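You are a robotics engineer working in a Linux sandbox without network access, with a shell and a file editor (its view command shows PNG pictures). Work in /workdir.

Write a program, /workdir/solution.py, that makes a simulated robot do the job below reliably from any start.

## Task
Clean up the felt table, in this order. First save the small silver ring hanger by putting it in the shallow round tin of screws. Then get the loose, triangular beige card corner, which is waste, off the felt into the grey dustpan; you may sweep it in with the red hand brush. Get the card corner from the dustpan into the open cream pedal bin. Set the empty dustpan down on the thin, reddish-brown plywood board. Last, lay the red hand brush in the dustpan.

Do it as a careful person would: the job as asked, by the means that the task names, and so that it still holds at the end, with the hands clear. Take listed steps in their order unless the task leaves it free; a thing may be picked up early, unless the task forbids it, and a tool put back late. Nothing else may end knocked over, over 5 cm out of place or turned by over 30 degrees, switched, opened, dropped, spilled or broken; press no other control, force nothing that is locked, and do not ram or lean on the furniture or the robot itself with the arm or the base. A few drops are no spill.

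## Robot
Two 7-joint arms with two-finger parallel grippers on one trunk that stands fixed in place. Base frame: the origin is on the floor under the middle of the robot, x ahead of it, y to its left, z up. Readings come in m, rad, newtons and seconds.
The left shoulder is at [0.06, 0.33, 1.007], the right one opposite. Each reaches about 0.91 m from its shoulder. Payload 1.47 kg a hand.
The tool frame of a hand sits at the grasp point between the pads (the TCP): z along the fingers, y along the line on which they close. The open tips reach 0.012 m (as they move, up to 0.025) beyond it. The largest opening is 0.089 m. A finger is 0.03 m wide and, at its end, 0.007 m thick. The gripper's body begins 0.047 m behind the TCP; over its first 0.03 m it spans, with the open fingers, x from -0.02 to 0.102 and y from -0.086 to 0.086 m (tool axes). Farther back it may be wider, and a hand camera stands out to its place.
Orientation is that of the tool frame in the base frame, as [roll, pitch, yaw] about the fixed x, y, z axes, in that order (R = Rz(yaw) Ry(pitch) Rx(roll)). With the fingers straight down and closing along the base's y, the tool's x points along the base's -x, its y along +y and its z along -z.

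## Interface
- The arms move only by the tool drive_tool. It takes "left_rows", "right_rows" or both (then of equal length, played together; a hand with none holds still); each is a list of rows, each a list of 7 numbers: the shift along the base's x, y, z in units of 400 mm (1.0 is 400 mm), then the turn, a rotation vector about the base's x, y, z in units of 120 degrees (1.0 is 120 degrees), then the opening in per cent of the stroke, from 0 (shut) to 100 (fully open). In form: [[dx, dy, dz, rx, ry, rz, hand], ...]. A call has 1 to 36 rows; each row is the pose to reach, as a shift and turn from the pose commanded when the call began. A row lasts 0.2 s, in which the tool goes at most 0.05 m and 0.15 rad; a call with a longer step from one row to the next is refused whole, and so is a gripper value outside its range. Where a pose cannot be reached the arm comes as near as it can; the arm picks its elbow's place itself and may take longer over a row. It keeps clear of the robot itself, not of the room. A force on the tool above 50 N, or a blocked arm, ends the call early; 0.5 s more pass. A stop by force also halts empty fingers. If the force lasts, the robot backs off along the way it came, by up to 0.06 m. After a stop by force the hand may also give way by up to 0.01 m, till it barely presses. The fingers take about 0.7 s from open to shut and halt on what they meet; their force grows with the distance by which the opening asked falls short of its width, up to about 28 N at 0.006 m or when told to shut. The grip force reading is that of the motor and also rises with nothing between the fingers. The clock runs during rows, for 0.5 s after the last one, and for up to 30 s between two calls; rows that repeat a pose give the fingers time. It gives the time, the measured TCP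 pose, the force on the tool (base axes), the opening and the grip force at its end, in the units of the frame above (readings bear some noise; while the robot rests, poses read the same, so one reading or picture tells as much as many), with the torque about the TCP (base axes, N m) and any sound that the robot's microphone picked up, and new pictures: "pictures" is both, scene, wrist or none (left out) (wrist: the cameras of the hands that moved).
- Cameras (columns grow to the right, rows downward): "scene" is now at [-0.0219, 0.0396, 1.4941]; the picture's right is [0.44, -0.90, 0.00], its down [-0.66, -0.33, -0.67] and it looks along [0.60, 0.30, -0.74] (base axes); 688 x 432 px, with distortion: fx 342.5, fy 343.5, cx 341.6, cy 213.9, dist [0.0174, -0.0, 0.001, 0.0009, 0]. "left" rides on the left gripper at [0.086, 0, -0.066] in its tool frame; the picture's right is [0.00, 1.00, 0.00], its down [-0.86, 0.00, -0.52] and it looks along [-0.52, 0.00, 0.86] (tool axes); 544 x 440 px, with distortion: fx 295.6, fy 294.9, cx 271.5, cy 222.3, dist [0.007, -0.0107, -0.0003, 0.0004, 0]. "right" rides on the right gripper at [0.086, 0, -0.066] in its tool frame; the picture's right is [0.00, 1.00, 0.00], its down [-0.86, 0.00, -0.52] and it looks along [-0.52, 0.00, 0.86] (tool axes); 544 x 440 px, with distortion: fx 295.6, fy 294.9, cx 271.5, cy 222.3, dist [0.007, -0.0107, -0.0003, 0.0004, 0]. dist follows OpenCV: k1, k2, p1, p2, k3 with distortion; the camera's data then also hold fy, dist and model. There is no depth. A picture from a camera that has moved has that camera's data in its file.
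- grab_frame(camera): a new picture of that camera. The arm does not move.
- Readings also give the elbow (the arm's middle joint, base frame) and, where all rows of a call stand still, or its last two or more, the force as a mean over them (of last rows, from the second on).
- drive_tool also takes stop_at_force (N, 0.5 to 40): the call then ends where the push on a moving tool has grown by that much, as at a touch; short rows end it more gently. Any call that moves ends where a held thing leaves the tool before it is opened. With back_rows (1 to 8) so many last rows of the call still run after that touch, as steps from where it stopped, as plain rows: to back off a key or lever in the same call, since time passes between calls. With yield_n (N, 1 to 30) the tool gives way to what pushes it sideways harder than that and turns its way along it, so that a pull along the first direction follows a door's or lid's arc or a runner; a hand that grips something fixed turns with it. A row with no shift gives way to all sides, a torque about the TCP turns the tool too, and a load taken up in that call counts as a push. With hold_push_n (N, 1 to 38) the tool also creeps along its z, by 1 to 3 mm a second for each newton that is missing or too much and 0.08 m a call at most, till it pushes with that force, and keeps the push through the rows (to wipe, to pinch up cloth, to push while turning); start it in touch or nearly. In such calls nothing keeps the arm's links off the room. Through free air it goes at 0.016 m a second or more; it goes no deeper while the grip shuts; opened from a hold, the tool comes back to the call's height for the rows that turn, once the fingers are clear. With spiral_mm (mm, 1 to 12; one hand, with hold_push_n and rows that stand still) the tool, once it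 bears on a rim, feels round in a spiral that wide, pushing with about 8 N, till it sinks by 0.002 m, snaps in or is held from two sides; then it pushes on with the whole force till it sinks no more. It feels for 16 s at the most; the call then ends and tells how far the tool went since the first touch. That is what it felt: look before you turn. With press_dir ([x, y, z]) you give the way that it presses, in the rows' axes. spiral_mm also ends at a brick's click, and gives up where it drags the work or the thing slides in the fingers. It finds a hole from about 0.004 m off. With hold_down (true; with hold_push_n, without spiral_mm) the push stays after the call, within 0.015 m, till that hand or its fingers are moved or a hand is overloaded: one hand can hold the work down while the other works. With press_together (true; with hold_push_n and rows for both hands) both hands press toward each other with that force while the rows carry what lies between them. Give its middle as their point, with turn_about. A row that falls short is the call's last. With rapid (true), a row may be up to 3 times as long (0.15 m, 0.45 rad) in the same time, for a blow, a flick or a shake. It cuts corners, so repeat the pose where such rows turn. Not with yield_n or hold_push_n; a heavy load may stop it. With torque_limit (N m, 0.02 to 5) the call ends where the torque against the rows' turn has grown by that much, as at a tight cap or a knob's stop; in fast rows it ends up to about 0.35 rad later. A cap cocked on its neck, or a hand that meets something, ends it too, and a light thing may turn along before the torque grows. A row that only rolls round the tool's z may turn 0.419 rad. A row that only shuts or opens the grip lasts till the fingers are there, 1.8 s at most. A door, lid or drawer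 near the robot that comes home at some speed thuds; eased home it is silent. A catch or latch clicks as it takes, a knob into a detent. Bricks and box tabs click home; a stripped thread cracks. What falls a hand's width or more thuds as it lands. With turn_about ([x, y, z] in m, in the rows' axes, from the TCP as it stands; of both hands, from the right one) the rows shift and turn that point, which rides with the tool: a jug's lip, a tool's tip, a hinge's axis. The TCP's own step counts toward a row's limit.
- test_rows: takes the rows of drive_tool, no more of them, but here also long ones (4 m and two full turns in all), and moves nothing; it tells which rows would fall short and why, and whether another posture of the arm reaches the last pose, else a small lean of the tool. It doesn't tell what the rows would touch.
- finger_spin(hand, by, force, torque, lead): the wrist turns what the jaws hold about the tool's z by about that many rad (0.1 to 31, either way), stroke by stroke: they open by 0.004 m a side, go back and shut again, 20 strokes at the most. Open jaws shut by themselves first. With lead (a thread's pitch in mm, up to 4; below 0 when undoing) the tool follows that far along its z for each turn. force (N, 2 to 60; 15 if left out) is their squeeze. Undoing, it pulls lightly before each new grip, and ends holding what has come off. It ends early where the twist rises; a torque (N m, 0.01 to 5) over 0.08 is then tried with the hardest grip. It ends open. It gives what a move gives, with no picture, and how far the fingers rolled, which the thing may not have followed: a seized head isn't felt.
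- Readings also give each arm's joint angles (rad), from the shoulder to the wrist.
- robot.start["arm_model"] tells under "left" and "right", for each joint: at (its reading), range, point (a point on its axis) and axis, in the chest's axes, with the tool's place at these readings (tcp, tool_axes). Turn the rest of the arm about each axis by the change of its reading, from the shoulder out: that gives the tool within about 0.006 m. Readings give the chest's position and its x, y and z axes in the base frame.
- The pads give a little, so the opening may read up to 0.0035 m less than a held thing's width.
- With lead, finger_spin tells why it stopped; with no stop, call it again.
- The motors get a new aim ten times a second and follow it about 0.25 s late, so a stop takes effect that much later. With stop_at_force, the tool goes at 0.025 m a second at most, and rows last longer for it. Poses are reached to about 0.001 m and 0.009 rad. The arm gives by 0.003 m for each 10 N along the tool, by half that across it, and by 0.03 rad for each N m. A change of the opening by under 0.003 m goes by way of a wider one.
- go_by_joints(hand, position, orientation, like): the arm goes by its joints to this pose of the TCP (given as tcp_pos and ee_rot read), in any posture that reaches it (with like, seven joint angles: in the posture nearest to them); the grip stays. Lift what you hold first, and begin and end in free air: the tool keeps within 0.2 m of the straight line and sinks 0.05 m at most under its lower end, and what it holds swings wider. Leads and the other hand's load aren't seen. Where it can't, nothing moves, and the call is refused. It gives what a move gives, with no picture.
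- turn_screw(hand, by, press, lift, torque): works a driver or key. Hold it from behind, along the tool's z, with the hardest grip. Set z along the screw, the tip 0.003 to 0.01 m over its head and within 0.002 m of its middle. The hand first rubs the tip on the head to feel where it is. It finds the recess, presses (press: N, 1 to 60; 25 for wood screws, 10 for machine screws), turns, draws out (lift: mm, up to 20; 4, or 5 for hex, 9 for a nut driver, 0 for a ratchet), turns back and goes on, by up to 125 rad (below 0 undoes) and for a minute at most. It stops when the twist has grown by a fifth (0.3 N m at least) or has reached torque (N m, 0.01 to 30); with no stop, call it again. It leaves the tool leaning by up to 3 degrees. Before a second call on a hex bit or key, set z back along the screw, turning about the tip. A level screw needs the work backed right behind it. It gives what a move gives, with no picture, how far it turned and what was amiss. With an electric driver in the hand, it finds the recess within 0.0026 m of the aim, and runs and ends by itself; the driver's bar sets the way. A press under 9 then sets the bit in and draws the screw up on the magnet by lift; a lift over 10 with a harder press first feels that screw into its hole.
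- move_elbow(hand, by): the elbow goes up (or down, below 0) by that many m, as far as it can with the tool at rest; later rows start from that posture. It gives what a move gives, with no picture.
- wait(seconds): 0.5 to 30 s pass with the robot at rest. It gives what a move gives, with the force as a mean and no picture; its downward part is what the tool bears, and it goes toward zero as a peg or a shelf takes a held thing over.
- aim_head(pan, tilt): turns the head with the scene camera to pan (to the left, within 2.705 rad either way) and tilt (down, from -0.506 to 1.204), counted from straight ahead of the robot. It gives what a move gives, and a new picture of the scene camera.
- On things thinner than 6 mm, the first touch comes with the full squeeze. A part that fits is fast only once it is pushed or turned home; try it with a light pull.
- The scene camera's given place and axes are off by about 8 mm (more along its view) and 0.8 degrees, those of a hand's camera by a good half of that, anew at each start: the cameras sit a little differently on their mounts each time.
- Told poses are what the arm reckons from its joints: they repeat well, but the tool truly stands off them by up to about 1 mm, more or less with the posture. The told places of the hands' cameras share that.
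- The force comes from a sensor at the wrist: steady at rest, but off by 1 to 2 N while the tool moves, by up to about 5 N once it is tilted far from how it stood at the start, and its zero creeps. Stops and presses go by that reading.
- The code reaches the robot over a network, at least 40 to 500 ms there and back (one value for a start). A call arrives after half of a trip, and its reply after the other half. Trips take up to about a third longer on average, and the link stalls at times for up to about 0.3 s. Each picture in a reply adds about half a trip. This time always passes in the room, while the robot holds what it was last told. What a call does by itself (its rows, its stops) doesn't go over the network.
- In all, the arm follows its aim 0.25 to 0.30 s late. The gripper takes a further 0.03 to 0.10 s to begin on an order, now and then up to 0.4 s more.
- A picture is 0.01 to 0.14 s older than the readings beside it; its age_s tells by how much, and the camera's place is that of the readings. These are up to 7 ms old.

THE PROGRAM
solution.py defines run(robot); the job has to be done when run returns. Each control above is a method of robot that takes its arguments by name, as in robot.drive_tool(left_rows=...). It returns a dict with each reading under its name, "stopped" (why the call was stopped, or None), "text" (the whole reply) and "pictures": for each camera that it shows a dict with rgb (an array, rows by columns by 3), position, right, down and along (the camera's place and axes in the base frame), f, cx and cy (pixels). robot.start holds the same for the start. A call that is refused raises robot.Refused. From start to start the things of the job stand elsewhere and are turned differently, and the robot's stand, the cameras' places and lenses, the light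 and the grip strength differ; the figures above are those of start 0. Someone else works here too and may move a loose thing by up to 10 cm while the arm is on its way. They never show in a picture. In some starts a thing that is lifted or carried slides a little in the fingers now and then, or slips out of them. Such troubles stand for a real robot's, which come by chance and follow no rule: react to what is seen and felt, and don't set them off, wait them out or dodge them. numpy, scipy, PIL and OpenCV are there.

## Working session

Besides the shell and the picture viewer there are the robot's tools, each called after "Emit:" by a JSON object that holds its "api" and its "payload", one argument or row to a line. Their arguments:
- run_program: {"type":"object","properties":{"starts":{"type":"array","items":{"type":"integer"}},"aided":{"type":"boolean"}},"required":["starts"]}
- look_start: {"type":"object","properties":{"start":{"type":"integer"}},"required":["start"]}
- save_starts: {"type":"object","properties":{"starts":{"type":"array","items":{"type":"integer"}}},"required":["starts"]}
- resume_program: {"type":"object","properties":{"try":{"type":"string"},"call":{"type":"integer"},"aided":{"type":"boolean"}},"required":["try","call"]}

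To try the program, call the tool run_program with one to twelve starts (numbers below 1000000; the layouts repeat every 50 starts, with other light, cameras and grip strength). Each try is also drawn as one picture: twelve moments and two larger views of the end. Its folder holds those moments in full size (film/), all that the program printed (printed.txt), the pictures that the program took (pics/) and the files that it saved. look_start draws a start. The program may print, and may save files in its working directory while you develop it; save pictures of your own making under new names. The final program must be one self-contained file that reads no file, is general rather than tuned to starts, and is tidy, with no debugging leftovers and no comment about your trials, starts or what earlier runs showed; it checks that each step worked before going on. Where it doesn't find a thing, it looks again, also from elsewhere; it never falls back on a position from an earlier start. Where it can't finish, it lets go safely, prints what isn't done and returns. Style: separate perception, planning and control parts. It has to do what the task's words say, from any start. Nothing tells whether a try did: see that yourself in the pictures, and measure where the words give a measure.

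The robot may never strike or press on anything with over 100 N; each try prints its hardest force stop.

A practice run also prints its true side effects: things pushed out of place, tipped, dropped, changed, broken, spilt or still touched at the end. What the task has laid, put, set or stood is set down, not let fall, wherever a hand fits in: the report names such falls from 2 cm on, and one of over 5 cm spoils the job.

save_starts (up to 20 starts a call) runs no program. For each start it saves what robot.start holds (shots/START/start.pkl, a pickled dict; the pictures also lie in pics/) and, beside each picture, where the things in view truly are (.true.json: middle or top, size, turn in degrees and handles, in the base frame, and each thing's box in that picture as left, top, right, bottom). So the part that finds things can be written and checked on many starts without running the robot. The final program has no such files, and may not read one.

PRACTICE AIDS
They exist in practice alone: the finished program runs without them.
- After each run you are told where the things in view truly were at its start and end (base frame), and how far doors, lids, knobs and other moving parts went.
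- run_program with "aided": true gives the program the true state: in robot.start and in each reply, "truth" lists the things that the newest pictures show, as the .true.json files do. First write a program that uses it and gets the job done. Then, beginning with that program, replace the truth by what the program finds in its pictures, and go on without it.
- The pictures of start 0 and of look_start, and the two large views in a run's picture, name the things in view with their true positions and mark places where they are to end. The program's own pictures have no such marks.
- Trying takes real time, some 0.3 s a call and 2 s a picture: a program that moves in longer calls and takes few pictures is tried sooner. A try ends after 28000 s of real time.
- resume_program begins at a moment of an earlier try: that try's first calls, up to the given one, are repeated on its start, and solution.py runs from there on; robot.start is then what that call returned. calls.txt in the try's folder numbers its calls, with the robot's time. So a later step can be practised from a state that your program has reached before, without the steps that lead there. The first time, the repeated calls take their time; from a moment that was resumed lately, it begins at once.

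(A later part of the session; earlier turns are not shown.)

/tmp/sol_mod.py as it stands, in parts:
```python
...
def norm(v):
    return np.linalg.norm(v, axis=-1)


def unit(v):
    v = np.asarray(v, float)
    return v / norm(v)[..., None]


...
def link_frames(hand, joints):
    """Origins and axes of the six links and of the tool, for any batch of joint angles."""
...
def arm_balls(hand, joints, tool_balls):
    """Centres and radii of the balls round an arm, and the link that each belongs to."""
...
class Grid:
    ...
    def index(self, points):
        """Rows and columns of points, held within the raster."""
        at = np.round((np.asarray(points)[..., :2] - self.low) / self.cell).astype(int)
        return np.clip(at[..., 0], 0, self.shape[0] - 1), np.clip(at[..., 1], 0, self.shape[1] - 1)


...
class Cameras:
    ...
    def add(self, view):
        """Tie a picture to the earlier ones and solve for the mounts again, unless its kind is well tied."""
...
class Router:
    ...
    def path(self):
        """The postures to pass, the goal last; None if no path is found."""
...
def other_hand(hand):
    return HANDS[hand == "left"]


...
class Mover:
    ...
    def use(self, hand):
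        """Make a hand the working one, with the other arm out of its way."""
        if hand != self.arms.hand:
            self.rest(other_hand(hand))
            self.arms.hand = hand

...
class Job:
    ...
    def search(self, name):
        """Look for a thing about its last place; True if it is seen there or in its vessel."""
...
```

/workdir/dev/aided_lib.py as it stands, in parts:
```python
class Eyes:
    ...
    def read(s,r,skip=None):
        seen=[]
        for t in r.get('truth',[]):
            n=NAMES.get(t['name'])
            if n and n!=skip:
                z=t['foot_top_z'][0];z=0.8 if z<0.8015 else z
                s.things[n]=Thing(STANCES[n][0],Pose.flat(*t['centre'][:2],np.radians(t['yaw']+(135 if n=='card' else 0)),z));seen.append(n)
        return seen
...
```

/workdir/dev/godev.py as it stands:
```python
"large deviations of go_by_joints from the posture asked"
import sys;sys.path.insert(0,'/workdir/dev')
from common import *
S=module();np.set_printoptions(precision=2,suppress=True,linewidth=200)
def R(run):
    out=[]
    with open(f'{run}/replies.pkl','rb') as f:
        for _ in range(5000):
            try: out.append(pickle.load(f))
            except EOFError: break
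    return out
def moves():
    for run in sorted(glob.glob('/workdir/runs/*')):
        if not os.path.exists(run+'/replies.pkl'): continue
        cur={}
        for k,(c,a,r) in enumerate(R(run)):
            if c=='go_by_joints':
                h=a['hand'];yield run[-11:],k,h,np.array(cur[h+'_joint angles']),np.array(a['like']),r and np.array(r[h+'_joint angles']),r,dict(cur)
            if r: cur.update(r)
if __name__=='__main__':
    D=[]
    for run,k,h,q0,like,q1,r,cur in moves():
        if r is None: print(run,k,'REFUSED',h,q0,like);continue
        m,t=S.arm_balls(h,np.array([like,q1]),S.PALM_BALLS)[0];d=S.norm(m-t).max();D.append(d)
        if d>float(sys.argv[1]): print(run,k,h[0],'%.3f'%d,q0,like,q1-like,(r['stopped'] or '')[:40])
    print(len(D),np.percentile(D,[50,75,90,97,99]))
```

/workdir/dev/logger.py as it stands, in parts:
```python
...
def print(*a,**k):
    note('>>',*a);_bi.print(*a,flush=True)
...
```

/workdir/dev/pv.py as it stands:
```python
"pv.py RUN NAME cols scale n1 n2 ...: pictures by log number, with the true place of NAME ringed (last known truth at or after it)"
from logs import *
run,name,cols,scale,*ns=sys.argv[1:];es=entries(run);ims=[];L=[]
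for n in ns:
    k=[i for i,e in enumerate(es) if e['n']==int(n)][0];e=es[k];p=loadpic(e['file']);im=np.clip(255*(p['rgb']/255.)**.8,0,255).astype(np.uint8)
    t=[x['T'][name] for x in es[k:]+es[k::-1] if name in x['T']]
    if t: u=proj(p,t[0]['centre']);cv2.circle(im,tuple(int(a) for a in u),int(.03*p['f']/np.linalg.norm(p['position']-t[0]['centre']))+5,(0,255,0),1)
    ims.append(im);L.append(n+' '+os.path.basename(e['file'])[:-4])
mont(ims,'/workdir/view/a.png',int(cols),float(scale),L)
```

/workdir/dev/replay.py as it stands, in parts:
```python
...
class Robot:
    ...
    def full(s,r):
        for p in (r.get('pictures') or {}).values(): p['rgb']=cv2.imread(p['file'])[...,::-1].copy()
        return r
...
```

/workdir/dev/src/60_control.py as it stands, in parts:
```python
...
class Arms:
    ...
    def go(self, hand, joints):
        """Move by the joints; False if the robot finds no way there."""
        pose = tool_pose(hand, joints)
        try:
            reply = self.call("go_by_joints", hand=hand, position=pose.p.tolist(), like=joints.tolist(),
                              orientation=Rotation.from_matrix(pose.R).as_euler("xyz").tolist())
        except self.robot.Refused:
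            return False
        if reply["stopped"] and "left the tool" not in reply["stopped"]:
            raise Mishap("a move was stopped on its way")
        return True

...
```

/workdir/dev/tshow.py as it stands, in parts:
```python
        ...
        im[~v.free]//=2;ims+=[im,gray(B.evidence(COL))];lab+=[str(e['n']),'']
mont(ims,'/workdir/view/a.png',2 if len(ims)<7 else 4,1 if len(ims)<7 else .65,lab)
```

```bash
cd /workdir/dev; OMP_NUM_THREADS=1 timeout 300 python3 godev.py 0.05 | grep -v "start8.*REFUSED" | cut -c1-200 | tail -30; grep REFUSED ../runs/0*/log.txt | cut -c1-260 | sed 's/\[.*//' | sort | uniq -c; sed -n '/^137 /,/^175 /p' ../runs/020_start8/log.txt | cut -c1-200 | head -50
```

```text
/019_start3 60 l 0.359 [ 1.16  1.15 -2.42  2.1  -0.3   2.46 -0.76] [ 1.24  1.43 -2.34  2.37 -0.68  2.6  -0.95] [-1.86 -2.19  2.42 -0.05  1.22  0.16  2.29] 
/019_start3 77 l 0.155 [ 1.28 -0.97 -0.62  1.57 -0.93  2.3  -1.66] [ 1.39 -1.01 -0.71  1.19 -1.13  2.49 -1.65] [-0.53  0.46 -0.39  0.09  0.58 -0.43 -0.38] 
/019_start3 129 l 0.055 [ 0.05  1.41 -1.58  0.76  1.8   0.98 -0.49] [ 0.13  1.28 -1.43  0.88  1.76  1.12 -0.85] [-0.07  0.11 -0.11 -0.11  0.02 -0.13  0.31] stopped (left hand): the held thing left
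/019_start3 160 l 0.056 [ 0.78  1.25 -1.82  1.21  0.91  1.81 -1.26] [ 0.75  1.06 -2.15  1.2   1.33  1.85 -1.18] [ 0.13 -0.18  0.23  0.02 -0.29 -0.19  0.06] 
/019_start3 164 l 0.083 [ 1.23  0.93 -1.97  1.35  0.2   2.31 -0.71] [ 0.98  1.15 -2.45  1.44  0.23  2.44 -0.7 ] [ 0.25 -0.21  0.14  0.02 -0.09 -0.06  0.32] 
/019_start4 35 l 0.182 [ 1.4   1.03 -2.    1.6   0.86  1.5   0.83] [ 1.4   1.13 -2.35  1.55  0.68  1.66  0.75] [ 0.58 -0.55  0.19  0.05 -0.72 -0.21  0.51] 
/019_start4 74 l 0.209 [ 1.46  0.78 -2.51  1.43  0.87  2.17  0.67] [ 1.28  1.16 -2.41  1.44  0.83  1.87  0.66] [ 0.67 -0.64  0.31  0.07 -0.83 -0.32  0.57] 
/019_start4 88 l 0.120 [ 1.25 -0.58 -0.64  1.41 -0.97  2.46 -1.37] [ 1.41 -0.99 -0.71  1.29 -1.    2.44 -1.47] [-0.43  0.33 -0.24  0.06  0.38 -0.32 -0.3 ] 
020_start12 136 l 0.064 [ 1.72  0.92 -2.28  1.79 -0.11  1.59 -0.28] [ 1.42  1.11 -2.46  1.67 -0.13  1.95 -0.47] [ 0.21 -0.15  0.05 -0.01 -0.14  0.04  0.2 ] 
020_start12 143 l 0.368 [ 1.29  0.75 -2.55  1.98  0.48  1.61 -1.59] [ 1.15  1.16 -2.57  1.78  0.47  1.68 -1.51] [-0.19 -1.28  1.31 -0.08 -1.12  0.42  0.72] stopped (left hand): the arm was blocked
020_start12 215 l 0.149 [ 0.87  1.14 -1.7   1.07  0.47  1.83  0.79] [ 0.75  1.32 -2.06  1.11  0.33  2.01  0.69] [ 0.07 -0.52  0.73 -0.   -0.63 -0.01  0.46] 
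020_start12 220 l 0.056 [ 1.58  0.85 -1.45  1.09 -0.55  2.12  0.81] [ 1.48  1.02 -1.72  1.52 -0.42  1.85  0.92] [ 0.   -0.21  0.19 -0.03 -0.18  0.1   0.15] 
020_start12 287 l 0.092 [ 1.    0.74 -1.72  1.4   1.01  1.66 -1.23] [ 0.72  1.27 -2.12  1.44  1.39  1.57 -0.95] [ 0.15 -0.32  0.3   0.02 -0.42 -0.3   0.1 ] 
/020_start8 102 l 0.090 [ 0.72  1.23 -2.07  0.98  1.06  1.89  0.67] [ 0.61  1.62 -2.52  1.21  1.45  1.81  0.32] [ 0.23 -0.25  0.45  0.03 -0.47 -0.3   0.08] 
/020_start8 195 l 0.141 [ 1.26  0.73 -2.62  1.5   0.69  2.04  0.31] [ 1.37  1.01 -2.48  1.41  0.38  2.13  0.41] [ 0.53 -0.35  0.13  0.03 -0.38 -0.1   0.45] 
/020_start8 196 l 0.092 [ 1.9   0.66 -2.34  1.44  0.01  2.03  0.86] [ 1.72  0.89 -2.3   1.39  0.39  2.1   0.91] [ 0.31 -0.26  0.1   0.02 -0.26 -0.09  0.28] 
/020_start8 198 l 0.082 [ 1.71  0.92 -1.92  1.58  0.42  2.24  1.15] [ 1.54  1.13 -2.26  1.34  0.78  2.17  0.95] [ 0.2  -0.25  0.22  0.04 -0.27 -0.18  0.21] 
1279 [0.01 0.01 0.01 0.02 0.07]
     94 ../runs/020_start8/log.txt:REFUSED go_by_joints it found no way there; nothing moved 
137    0.0 grab_ left
  find brush 1/-0
138  184.3 drive l p[0.652 0.64  0.865] w0.0666 g0 F[ 0.1 -0.2  0. ] 
139  187.3 drive l p[0.652 0.64  0.864] w0.0221 g28 F[ 0.2 -0.3 -0.2]  [brush (0.688, 0.651, 0.838, 12.0, 31) rel[0.041 0.018 0.011]]
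140  189.2 drive l p[0.652 0.64  0.978] w0.0221 g28 F[-0.1 -0.2 -2.5]  [brush (0.688, 0.655, 0.95, 15.0, 29) rel[0.042 0.018 0.015]]
===== put brush dustpan
141  191.4 go_by l p[0.731 0.389 0.982] w0.0221 g28 F[ 0.  -0.5 -2.5]  [brush (0.77, 0.388, 0.953, -9.0, 29) rel[0.042 0.018 0.016]]
142    0.0 grab_ left
143  192.5 aim_h 
  find dustpan NO
144  195.0 drive l p[0.733 0.385 0.907] w0.0221 g28 F[ 0.1  0.  -2.5]  [brush (0.771, 0.384, 0.879, -10.0, 29) rel[0.041 0.018 0.016]]
145    0.0 grab_ left
146  196.2 aim_h 
  find dustpan NO
147  198.9 drive l p[0.732 0.387 0.872] w0.0221 g28 F[ 0.8  0.2 -0.7] STOP stopped in row 3 (left hand): the force on the tool changed by as much as was asked; the commanded pose now li [brush (0.771,
148  200.7 drive l p[0.732 0.387 0.872] w0.0415 g0 F[ 0.2 -0.1  0. ]  [brush (0.767, 0.39, 0.829, -10.0, 88) rel[0.039 0.029 0.026]]
149  203.1 drive l p[0.732 0.387 0.982] w0.0415 g0 F[-0.3 -0.1 -0.1] 
===== look board None
150    0.0 grab_ left
  find board NO
151  204.4 aim_h 
  find board NO
  vantage [0.826 0.297 0.8  ] 0.48 left 0.1s
152  205.9 drive l p[0.731 0.387 0.982] w0.0887 g0 F[-0.1 -0.1  0.3] 
153  207.1 go_by l p[0.749 0.328 1.058] w0.0887 g0 F[ 0.4 -0.6 -0.6] 
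154  208.3 go_by l p[0.743 0.271 1.179] w0.0887 g0 F[ 0.1 -0.3 -0.1] 
155    0.0 grab_ left
  find dustpan 301/8
  find board NO
===== look board None
156    0.0 grab_ left
  find board NO
157  210.0 aim_h 
  find dustpan NO
  DOUBT {'dustpan'}
  find board NO
  vantage [0.82  0.299 0.8  ] 0.48 left 0.1s
158  211.3 drive l p[0.743 0.271 1.179] w0.0887 g0 F[ 0.1 -0.4  0.1] 
159  212.2 go_by l p[0.737 0.273 1.179] w0.0887 g0 F[ 0.1 -0.2 -0.1] 
160    0.0 grab_ left
  find board NO
  vantage [ 0.714 -0.033  0.8  ] 0.48 left 0.1s
161  213.3 drive l p[0.737 0.273 1.179] w0.0887 g0 F[ 0.  -0.4 -0.2] 
162  214.8 go_by l p[0.662 0.004 1.183] w0.0887 g0 F[-0.2 -0.6 -0.2] 
163    0.0 grab_ left
  find board NO
  vantage [0.507 0.411 0.8  ] 0.48 left 0.1s
164  215.9 drive l p[0.663 0.005 1.183] w0.0887 g0 F[-0.1 -0.7 -0.1] 
165  217.2 go_by l p[0.639 0.061 1.147] w0.0887 g0 F[-0.1 -0.1 -0.7] 
166  218.6 go_by l p[0.608 0.119 1.127] w0.0887 g0 F[ 0.2 -0.6  0.2] 
```

```bash
cd /workdir/dev; cat > /tmp/g2.py <<'E'
import sys;sys.path.insert(0,'/workdir/dev')
from godev import *
import matplotlib;matplotlib.use('Agg');import matplotlib.pyplot as plt
X=[]
def feat(h,q):
    F=S.link_frames(h,q);m=np.array([1,1 if h=='left' else -1,1]);s,e,w,t=(F[k][0]*m for k in (0,2,4,6));a=S.unit(w-s);u=S.unit(S.UP-a[2]*a);v=np.cross(u,a);d=e-s
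    return [*e,*w,np.degrees(np.arctan2(d@v,d@u))]
seen=set()
for run,k,h,q0,like,q1,r,cur in moves():
    key=(run,tuple(like.round(1)))
    if key in seen: continue
    seen.add(key)
    if r is None: d=-1;q1=like
    else: m,t=S.arm_balls(h,np.array([like,q1]),S.PALM_BALLS)[0];d=S.norm(m-t).max()
    X.append([d,*feat(h,like),*feat(h,q1)])
    if d>.035 or d<0: print(run,k,h[0],'%.3f'%d,np.array(feat(h,like)),np.array(feat(h,q1))[[0,1,2,6]],'other elbow',np.array(cur[S.other_hand(h)+'_elbow']))
X=np.array(X);fig,ax=plt.subplots(1,3,figsize=(18,6))
for A,(i,j) in zip(ax,((2,1),(2,3),(7,3))):
    A.scatter(X[:,i],X[:,j],c=np.where(X[:,0]<0,'k',np.where(X[:,0]>.035,'r',np.where(X[:,0]>.018,'orange','c'))),s=12);A.grid()
    for x in X[X[:,0]>.035]: A.plot([x[i],x[i+7]],[x[j],x[j+7]],'r',lw=.5)
plt.tight_layout();plt.savefig('/workdir/view/a.png',dpi=80)
E
OMP_NUM_THREADS=1 timeout 300 python3 /tmp/g2.py 2>&1 | cut -c1-200 | tail -40
```

```text
Traceback (most recent call last):
  File "/tmp/g2.py", line 3, in <module>
    import matplotlib;matplotlib.use('Agg');import matplotlib.pyplot as plt
    ^^^^^^^^^^^^^^^^^
ModuleNotFoundError: No module named 'matplotlib'
```

```bash
cd /workdir/dev; python3 - <<'E'
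s=open('/tmp/g2.py').read()
s=s.replace("import matplotlib;matplotlib.use('Agg');import matplotlib.pyplot as plt\n","")
s=s[:s.index("X=np.array(X);fig")]+'''X=np.array(X);ims=[]
for (i,j),(x0,x1,y0,y1) in zip(((2,1),(2,3),(7,3)),((0,.66,-.25,.4),(0,.66,.85,1.35),(-130,130,.85,1.35))):
    im=np.full((520,520,3),255,np.uint8);P=lambda a,b:(int((a-x0)/(x1-x0)*520),int(520-(b-y0)/(y1-y0)*520))
    for a in np.arange(np.ceil(x0/(g:=.1 if x1<5 else 30))*g,x1,g): cv2.line(im,P(a,y0),P(a,y1),(220,220,220));cv2.putText(im,'%.1f'%a,(P(a,0)[0],515),0,.35,(0,0,0))
    for b in np.arange(np.ceil(y0*10)/10,y1,.1): cv2.line(im,P(x0,b),P(x1,b),(220,220,220));cv2.putText(im,'%.1f'%b,(0,P(0,b)[1]),0,.35,(0,0,0))
    for x in X[np.argsort(abs(X[:,0]))]:
        cv2.circle(im,P(x[i],x[j]),2,(0,0,0) if x[0]<0 else (0,0,255) if x[0]>.035 else (0,160,255) if x[0]>.018 else (200,200,0),-1)
        if x[0]>.035: cv2.line(im,P(x[i],x[j]),P(x[i+7],x[j+7]),(0,0,255))
    ims.append(im)
cv2.imwrite('/workdir/view/a.png',np.hstack(ims))
'''
open('/tmp/g2.py','w').write(s)
E
OMP_NUM_THREADS=1 timeout 300 python3 /tmp/g2.py 2>&1 | cut -c1-200 | tail -40
```

```text
/019_start3 60 l 0.359 [  0.19   0.07   1.08   0.32   0.35   1.26 -94.77] [-0.07  0.23  1.26 -6.52] other elbow [ 0.03 -0.34  1.3 ]
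/019_start3 77 l 0.155 [  0.05   0.56   1.2    0.23   0.64   1.49 111.76] [ 0.01  0.46  1.27 53.71] other elbow [ 0.03 -0.34  1.3 ]
/019_start3 129 l 0.055 [  0.35   0.34   1.08   0.65   0.52   1.13 -75.6 ] [  0.35   0.37   1.06 -84.45] other elbow [ 0.03 -0.34  1.3 ]
/019_start3 160 l 0.056 [  0.27   0.2    1.18   0.5    0.31   1.41 -98.67] [  0.23   0.2    1.21 -77.61] other elbow [ 0.03 -0.34  1.3 ]
/019_start3 162 l 0.043 [  0.21   0.15   1.19   0.47   0.15   1.44 -98.08] [  0.19   0.16   1.21 -81.69] other elbow [ 0.03 -0.34  1.3 ]
/019_start3 164 l 0.083 [   0.23    0.14    1.16    0.41    0.25    1.44 -112.43] [  0.17   0.14   1.21 -89.89] other elbow [ 0.03 -0.34  1.3 ]
/019_start4 35 l 0.182 [   0.14    0.09    1.16    0.37    0.15    1.42 -101.67] [  0.05   0.19   1.27 -47.94] other elbow [ 0.09 -0.23  1.29]
/019_start4 36 l 0.046 [  0.03   0.12   1.21   0.25   0.16   1.48 -92.76] [  0.     0.15   1.23 -80.28] other elbow [ 0.09 -0.23  1.29]
/019_start4 74 l 0.209 [   0.17    0.1     1.16    0.38    0.15    1.43 -110.47] [  0.06   0.2    1.27 -44.67] other elbow [ 0.05 -0.24  1.29]
/019_start4 88 l 0.120 [  0.06   0.56   1.2    0.25   0.6    1.49 107.1 ] [ 0.01  0.48  1.26 65.36] other elbow [ 0.05 -0.24  1.29]
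020_start11 71 l 0.043 [ 0.06  0.53  1.23  0.28  0.61  1.49 89.26] [ 0.05  0.51  1.25 73.3 ] other elbow [-0.05 -0.52  1.2 ]
020_start12 111 l 0.036 [  0.15   0.1    1.18   0.35   0.3    1.39 -87.81] [  0.13   0.11   1.2  -79.22] other elbow [-0.05 -0.52  1.2 ]
020_start12 136 l 0.064 [   0.13    0.09    1.17    0.33    0.21    1.44 -100.33] [  0.08   0.11   1.21 -84.79] other elbow [-0.05 -0.52  1.2 ]
020_start12 143 l 0.368 [   0.19    0.11    1.16    0.31    0.29    1.44 -105.48] [0.09 0.37 1.3  8.67] other elbow [-0.05 -0.52  1.2 ]
020_start12 215 l 0.149 [   0.3     0.18    1.1     0.59    0.23    1.28 -106.43] [  0.25   0.21   1.2  -53.56] other elbow [-0.05 -0.52  1.2 ]
020_start12 217 l 0.040 [  0.22   0.18   1.21   0.52   0.23   1.38 -66.35] [  0.21   0.2    1.23 -53.11] other elbow [-0.05 -0.52  1.2 ]
020_start12 220 l 0.056 [  0.14   0.09   1.17   0.47   0.07   1.26 -71.42] [  0.13   0.12   1.21 -55.34] other elbow [-0.05 -0.52  1.2 ]
020_start12 287 l 0.092 [   0.29    0.19    1.12    0.53    0.36    1.32 -101.45] [  0.25   0.19   1.19 -71.69] other elbow [-0.05 -0.52  1.2 ]
/020_start8 102 l 0.090 [   0.32    0.19    1.04    0.58    0.21    1.26 -139.69] [   0.28    0.15    1.09 -106.8 ] other elbow [ 0.09 -0.23  1.29]
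/020_start8 176 l 0.045 [  0.2    0.19   1.22   0.35   0.36   1.49 -88.29] [  0.17   0.19   1.24 -74.61] other elbow [ 0.09 -0.23  1.29]
/020_start8 177 l 0.038 [  0.21   0.16   1.2    0.25   0.39   1.46 -94.25] [  0.18   0.15   1.21 -84.79] other elbow [ 0.09 -0.23  1.29]
/020_start8 195 l 0.141 [   0.14    0.11    1.2     0.33    0.18    1.48 -105.2 ] [  0.05   0.18   1.26 -62.94] other elbow [ 0.09 -0.23  1.29]
/020_start8 196 l 0.092 [  0.07   0.12   1.22   0.31   0.11   1.47 -88.1 ] [  0.03   0.18   1.26 -59.73] other elbow [ 0.09 -0.23  1.29]
/020_start8 198 l 0.082 [   0.11    0.08    1.16    0.35    0.03    1.41 -103.89] [  0.07   0.11   1.21 -77.59] other elbow [ 0.09 -0.23  1.29]
/020_start8 302 r -1.000 [ 0.21  0.32  1.27  0.29 -0.02  1.27 34.03] [ 0.21  0.32  1.27 34.03] other elbow [0.18 0.23 1.26]
/020_start8 358 r -1.000 [ 0.12  0.27  1.29  0.16 -0.07  1.38 13.56] [ 0.12  0.27  1.29 13.56] other elbow [0.18 0.23 1.26]
/020_start8 360 r -1.000 [ 0.15  0.26  1.28  0.22 -0.06  1.4  23.01] [ 0.15  0.26  1.28 23.01] other elbow [0.18 0.23 1.26]
/020_start8 362 r -1.000 [ 0.16  0.24  1.27  0.18 -0.1   1.36 27.31] [ 0.16  0.24  1.27 27.31] other elbow [0.18 0.23 1.26]
/020_start8 501 r -1.000 [ 0.07  0.21  1.28  0.15 -0.12  1.36 -4.1 ] [ 0.07  0.21  1.28 -4.1 ] other elbow [0.18 0.23 1.26]
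/020_start8 563 r -1.000 [ 0.18  0.19  1.24  0.33 -0.1   1.37 18.8 ] [ 0.18  0.19  1.24 18.8 ] other elbow [0.18 0.23 1.26]
/020_start8 615 r -1.000 [ 0.15  0.23  1.27  0.3  -0.06  1.41  9.89] [0.15 0.23 1.27 9.89] other elbow [0.18 0.23 1.26]
/020_start8 664 r -1.000 [ 0.14  0.21  1.27  0.3  -0.07  1.41  5.85] [0.14 0.21 1.27 5.85] other elbow [0.18 0.23 1.26]
/020_start8 746 l -1.000 [   0.15    0.08    1.15    0.39    0.01    1.39 -109.66] [   0.15    0.08    1.15 -109.66] other elbow [ 0.18 -0.23  1.26]
/020_start8 757 l -1.000 [  0.05   0.11   1.21   0.23  -0.17   1.32 -50.34] [  0.05   0.11   1.21 -50.34] other elbow [ 0.18 -0.23  1.26]
```

View /workdir/view/a.png

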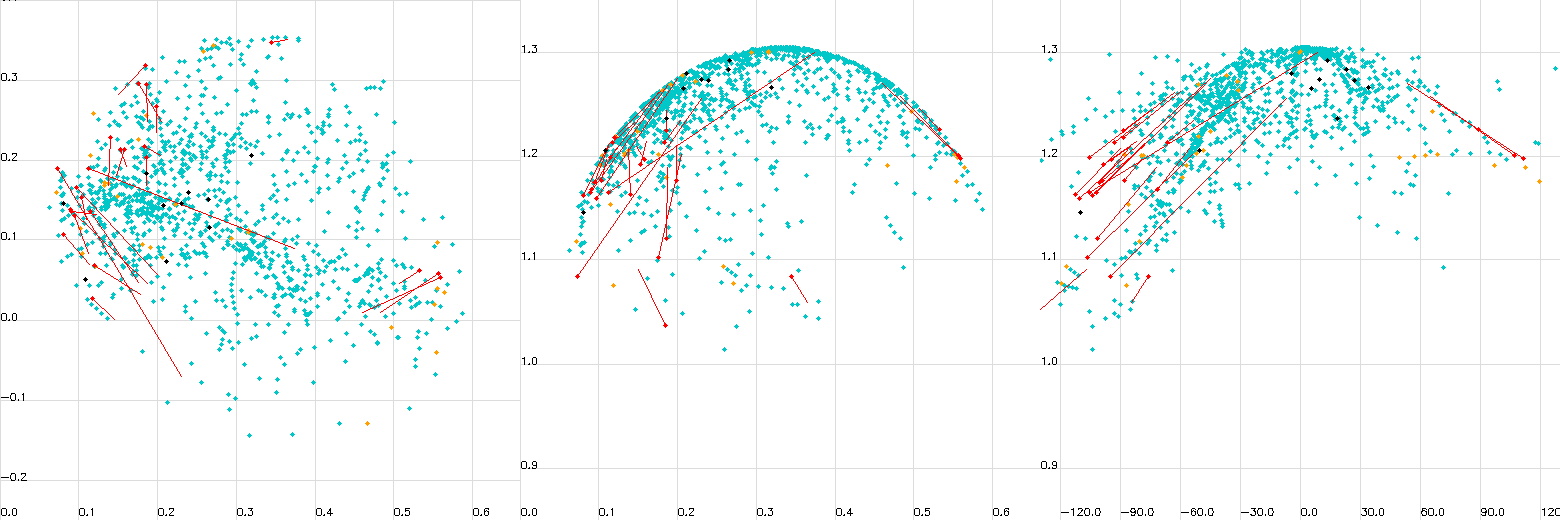

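```bash
cd /workdir/dev; cat > /tmp/g3.py <<'E'
import sys;sys.path.insert(0,'/workdir/dev')
from godev import *
X=[]
def feat(h,q):
    F=S.link_frames(h,q);m=np.array([1,1 if h=='left' else -1,1]);s,e,w,t=(F[k][0]*m for k in (0,2,4,6));a=S.unit(w-s);u=S.unit(S.UP-a[2]*a);v=np.cross(u,a);d=e-s
    return dict(sw=np.degrees(np.arctan2(d@v,d@u)),ew=e[2]-w[2],above=d@u,abz=(d-(d@a)*a)[2],mid=e[2]-(s[2]+w[2])/2,wz=w[2],ez=e[2],et=e[2]-t[2],q2=abs(q[1]),q3=abs(q[2]),q5=abs(q[4]),q6=q[5],q4=q[3],ey=e[1])
for run,k,h,q0,like,q1,r,cur in moves():
    if r is None or r['stopped'] and 'left the' in r['stopped']: continue
    m,t=S.arm_balls(h,np.array([like,q1]),S.PALM_BALLS)[0];d=S.norm(m-t).max();X.append((d,feat(h,like),feat(h,q1),feat(h,q0),abs(like-q0).max()))
D=np.array([x[0] for x in X]);ims=[]
for key in ('sw','ew','above','abz','mid','q3','q2','et'):
    f=np.array([x[1][key] for x in X]);im=np.full((330,390,3),255,np.uint8);lo,hi=f.min(),f.max()
    for a,d in zip(f,D): cv2.circle(im,(int(10+370*(a-lo)/(hi-lo)),int(310-100*np.log10(max(d,.001)/.001)*1.1)),1,(0,0,0),-1)
    for a in np.linspace(lo,hi,7): cv2.putText(im,'%.2f'%a,(int(350*(a-lo)/(hi-lo)),325),0,.35,(0,0,200))
    cv2.putText(im,key,(170,15),0,.6,(200,0,0));ims.append(im)
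cv2.imwrite('/workdir/view/a.png',np.vstack([np.hstack(ims[:4]),np.hstack(ims[4:])]))
E
OMP_NUM_THREADS=1 timeout 300 python3 /tmp/g3.py 2>&1 | cut -c1-200 | tail -40
```

```text
(no output)
```

View /workdir/view/a.png

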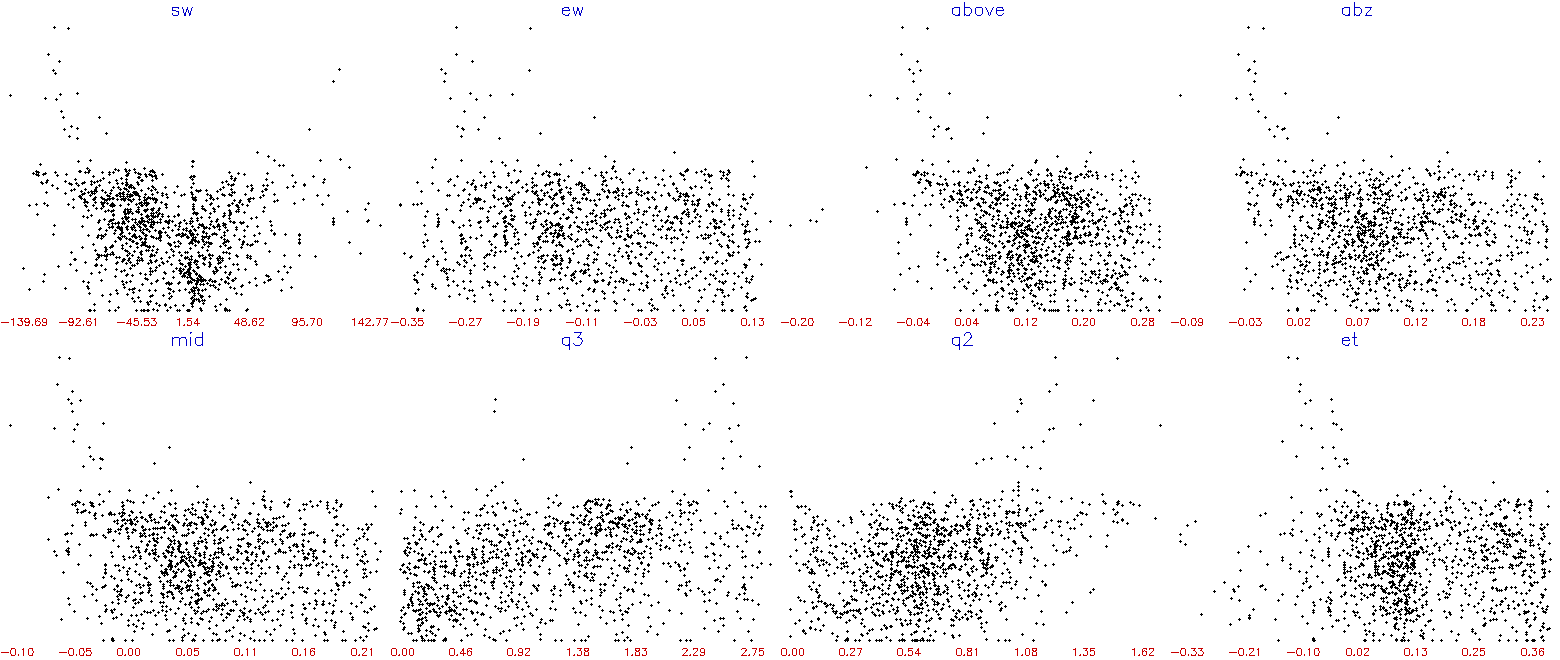

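```bash
cd /workdir; for r in runs/01[3-9]_* runs/020_*; do [ -f $r/log.txt ] && python3 - $r <<'E'
import sys,re
L=open(sys.argv[1]+'/log.txt').read().split('\n');last=None
for i,l in enumerate(L):
    if 'lean' in l and 'roll' in l: last=l.strip()
    if l.startswith('===== take brush') or l.startswith('===== put brush'):
        pass
    if l.startswith('===== put brush'):
        b=[x for x in L[max(0,i-3):i+1] if '[brush' in x]
        if b and last and 'roll 0' not in last and 'roll -0' not in last: print(sys.argv[1][5:],last[:70],re.search(r'w0\S+',b[-1]).group(),re.search(r'\[brush.*',b[-1]).group()[:70])
E
done; ls runs/016_start8 runs/015_start17; grep -h "brush" runs/016_start{8,17,26,35}/log.txt runs/015_start{16,32,38}/log.txt | grep -i "roll\|plan" | cut -c1-160 | head -20
```

```text
018_start2 transfer left c2.6 g0.4 x0.04 lean 37 roll 22 1.8s w0.0394 [brush (0.837, 0.601, 0.953, -167.0, 0) rel[-0.031 -0.005  0.043]]
020_start11 transfer left c1.7 g0.3 x0.03 lean 26 roll -22 0.6s w0.0393 [brush (0.781, 0.621, 0.953, -34.0, 0) rel[-0.036  0.006  0.013]]
020_start7 transfer left c1.7 g0.3 x0.04 lean 12 roll 12 0.7s w0.0381 [brush (0.688, 0.638, 0.955, -41.0, 0) rel[ 0.033 -0.003  0.022]]
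020_start8 transfer left c3.7 g0.7 x-0.04 lean 61 roll -60 1.4s w0.0221 [brush (0.688, 0.655, 0.95, 15.0, 29) rel[0.042 0.018 0.015]]
020_start9 transfer right c3.2 g0.6 x-0.04 lean 33 roll -30 0.9s w0.0312 [brush (0.827, -0.504, 0.955, -18.0, 3) rel[0.034 0.011 0.034]]
runs/015_start17:
calls.txt
film
film.png
log.txt
pics
pics.pkl
printed.txt
solution.py

runs/016_start8:
calls.txt
film
film.png
log.txt
pics
pics.pkl
printed.txt
solution.py
```

```bash
cd /workdir; for r in runs/015_* runs/016_* runs/013_*; do echo "$r: $(grep -i 'roll\|brush.*lean' $r/log.txt $r/printed.txt -h | tail -1 | cut -c1-120) || $(grep '\[.*brush' $r/log.txt | sed 's/.* w0/w0/; s/F\[[^]]*\]//' | sed -n '1,2p;$p' | cut -c1-75 | tr '\n' '|')"; done 2>&1 | cut -c1-380
```

```text
runs/015_start16: plan left 2.8 [ 0.037 -0.004  0.06 ] lean 47 roll -45 || w0.0000   [brush (0.861, 0.607, 0.818, -51.0, 90) rel[-0.011 -0.006  0.072]|w0.0000   [brush (0.861, 0.607, 0.818, -51.0, 90) rel[-0.011 -0.006  0.072]|
runs/015_start17: plan left 4.0 [0.078 0.004 0.06 ] lean 52 roll -45 || w0.0000   [brush (0.952, 0.707, 0.818, 169.0, 90) rel[ 0.025 -0.016  0.101]|w0.0000   [brush (0.952, 0.707, 0.818, 169.0, 90) rel[ 0.025 -0.016  0.101]|
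runs/015_start26: plan left 3.2 [ 0.035 -0.004  0.06 ] lean 45 roll -45 || w0.0000   [brush (0.779, 0.763, 0.832, -23.0, 3) rel[-0.036  0.005  0.053]]|w0.0768   [brush (0.783, 0.77, 0.818, -17.0, 90) rel[-0.034  0.016  0.072]]|w0.0768   [brush (0.783, 0.77, 0.818, -17.0, 90) rel[-0.034  0.016  0.072]]|
runs/015_start32: plan left 3.4 [0.078 0.004 0.06 ] lean 52 roll -45 || w0.0772   [brush (0.909, 0.601, 0.839, 160.0, 4) rel[0.042 0.038 0.082]]|w0.0767   [brush (0.941, 0.686, 0.83, 163.0, 177) rel[ 0.026 -0.047  0.114]|w0.0767   [brush (0.941, 0.686, 0.83, 163.0, 177) rel[ 0.026 -0.047  0.114]|
runs/015_start35: plan left 4.1 [-0.038 -0.005  0.064] lean 61 roll -60 || w0.0673   [brush (0.875, 0.69, 0.839, -68.0, 6) rel[0.049 0.053 0.031]]|w0.0688  STOP stopped in row 3 (left hand): the force on the tool changed b|w0.0670   [brush (0.928, 0.701, 0.818, -62.0, 90) rel[0.08  0.108 0.112]]|
runs/015_start38: plan left 3.6 [0.118 0.003 0.06 ] lean 41 roll -30 || w0.0388   [brush (0.969, 0.616, 0.839, 180.0, 2) rel[0.091 0.008 0.077]]|w0.0388   [brush (0.962, 0.486, 0.953, 180.0, 2) rel[0.091 0.008 0.077]]|w0.0592   [brush (0.407, 0.215, 0.842, -46.0, 0) rel[0.04  0.067 0.162]]|
runs/016_start17: plan left 4.3 [0.108 0.003 0.06 ] lean 41 roll -30 || w0.0389   [brush (0.939, 0.519, 0.954, 156.0, 1) rel[0.084 0.008 0.072]]|w0.0389   [brush (0.925, 0.465, 0.974, 171.0, 12) rel[0.084 0.008 0.072]]|w0.0588   [brush (0.354, 0.215, 0.842, -47.0, 2) rel[0.083 0.006 0.074]]|
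runs/016_start26: plan left 3.6 [-0.038 -0.004  0.065] lean 47 roll -45 || w0.0304   [brush (0.767, 0.735, 0.839, -18.0, 5) rel[0.044 0.014 0.013]]|w0.0304   [brush (0.789, 0.608, 0.954, -18.0, 5) rel[0.045 0.014 0.013]]|w0.0508   [brush (0.367, 0.275, 0.843, -33.0, 41) rel[0.047 0.006 0.019]]|
runs/016_start35: plan left 4.1 [-0.038 -0.005  0.064] lean 61 roll -60 || w0.0220   [brush (0.87, 0.687, 0.84, -60.0, 30) rel[0.043 0.018 0.006]]|w0.0220   [brush (0.87, 0.687, 0.956, -60.0, 30) rel[0.042 0.018 0.005]]|w0.0220   [brush (0.87, 0.687, 0.956, -60.0, 30) rel[0.042 0.018 0.005]]|
runs/016_start8: plan left 3.8 [-0.038 -0.005  0.064] lean 61 roll -60 || w0.0275   [brush (0.689, 0.65, 0.839, 10.0, 11) rel[0.043 0.017 0.008]]|w0.0221   [brush (0.689, 0.65, 0.954, 19.0, 30) rel[0.042 0.017 0.009]]|w0.0415   [brush (0.41, 0.048, 0.836, 59.0, 176) rel[0.068 0.148 0.02 ]]|
runs/013_start15:  || 
runs/013_start16:  || w0.0000   [brush (0.791, 0.577, 0.819, -88.0, 90) rel[-0.084  0.026 -0.015]|w0.0172   [brush (0.805, 0.574, 0.817, -95.0, 78) rel[0.01  0.005 0.058]]|w0.0344   [brush (0.71, 0.266, 0.848, 137.0, 90) rel[0.015 0.009 0.052]]|
runs/013_start2:  || w0.0359   [brush (0.804, 0.672, 0.839, -152.0, 1) rel[ 0.012 -0.     0.043]|w0.0359   [brush (0.807, 0.543, 0.953, -152.0, 1) rel[ 0.012 -0.     0.042]|w0.0359  STOP stopped in row 3 (left hand): the force on the tool changed b|
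runs/013_start22:  || w0.0221   [brush (0.786, 0.557, 0.953, 43.0, 1) rel[ 0.033 -0.001  0.039]]|w0.0221   [brush (0.79, 0.483, 0.948, 13.0, 5) rel[0.033 0.    0.038]]|w0.0221  STOP stopped in row 3 (left hand): the force on the tool changed b|
runs/013_start27:  || w0.0177   SOUND ['heard: click'] [brush (0.676, 0.801, 0.82, 0.0, 77) rel[-|w0.0000  STOP stopped in row 8 (left hand): the held thing left the tool; t|w0.0000  dq[-0.17  0.05  0.03 -0.15  0.14  0.06 -0.18] STOP stopped (left h|
runs/013_start33:  || w0.0360   [brush (0.833, 0.596, 0.951, -23.0, 4) rel[0.01  0.001 0.05 ]]|w0.0360   [brush (0.816, 0.521, 0.988, -20.0, 6) rel[0.01  0.001 0.05 ]]|w0.0360  STOP stopped in row 3 (left hand): the force on the tool changed b|
runs/013_start8:  || w0.0887   [brush (0.689, 0.647, 0.839, 3.0, 2) rel[-0.075 -0.073 -0.044]]|w0.0163   [brush (0.708, 0.578, 0.817, 43.0, 80) rel[-0.113 -0.011 -0.051]]|w0.0435   [brush (0.767, 0.364, 0.84, -19.0, 176) rel[-0.071 -0.055 -0.007]|
runs/013_start9:  || w0.0365   [brush (0.883, -0.407, 0.839, 10.0, 2) rel[-0.036 -0.    -0.006]]|w0.0365   [brush (0.824, -0.517, 0.954, 11.0, 1) rel[-0.036  0.    -0.006]]|w0.0564   [brush (0.665, -0.789, 0.847, 24.0, 0) rel[-0.036  0.001 -0.006]]|
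```

```bash
cd /workdir/dev; OMP_NUM_THREADS=1 timeout 100 python3 pv.py 020_start8 dustpan 3 0.9 91 99 109 143 155 160
```

```text
(no output)
```

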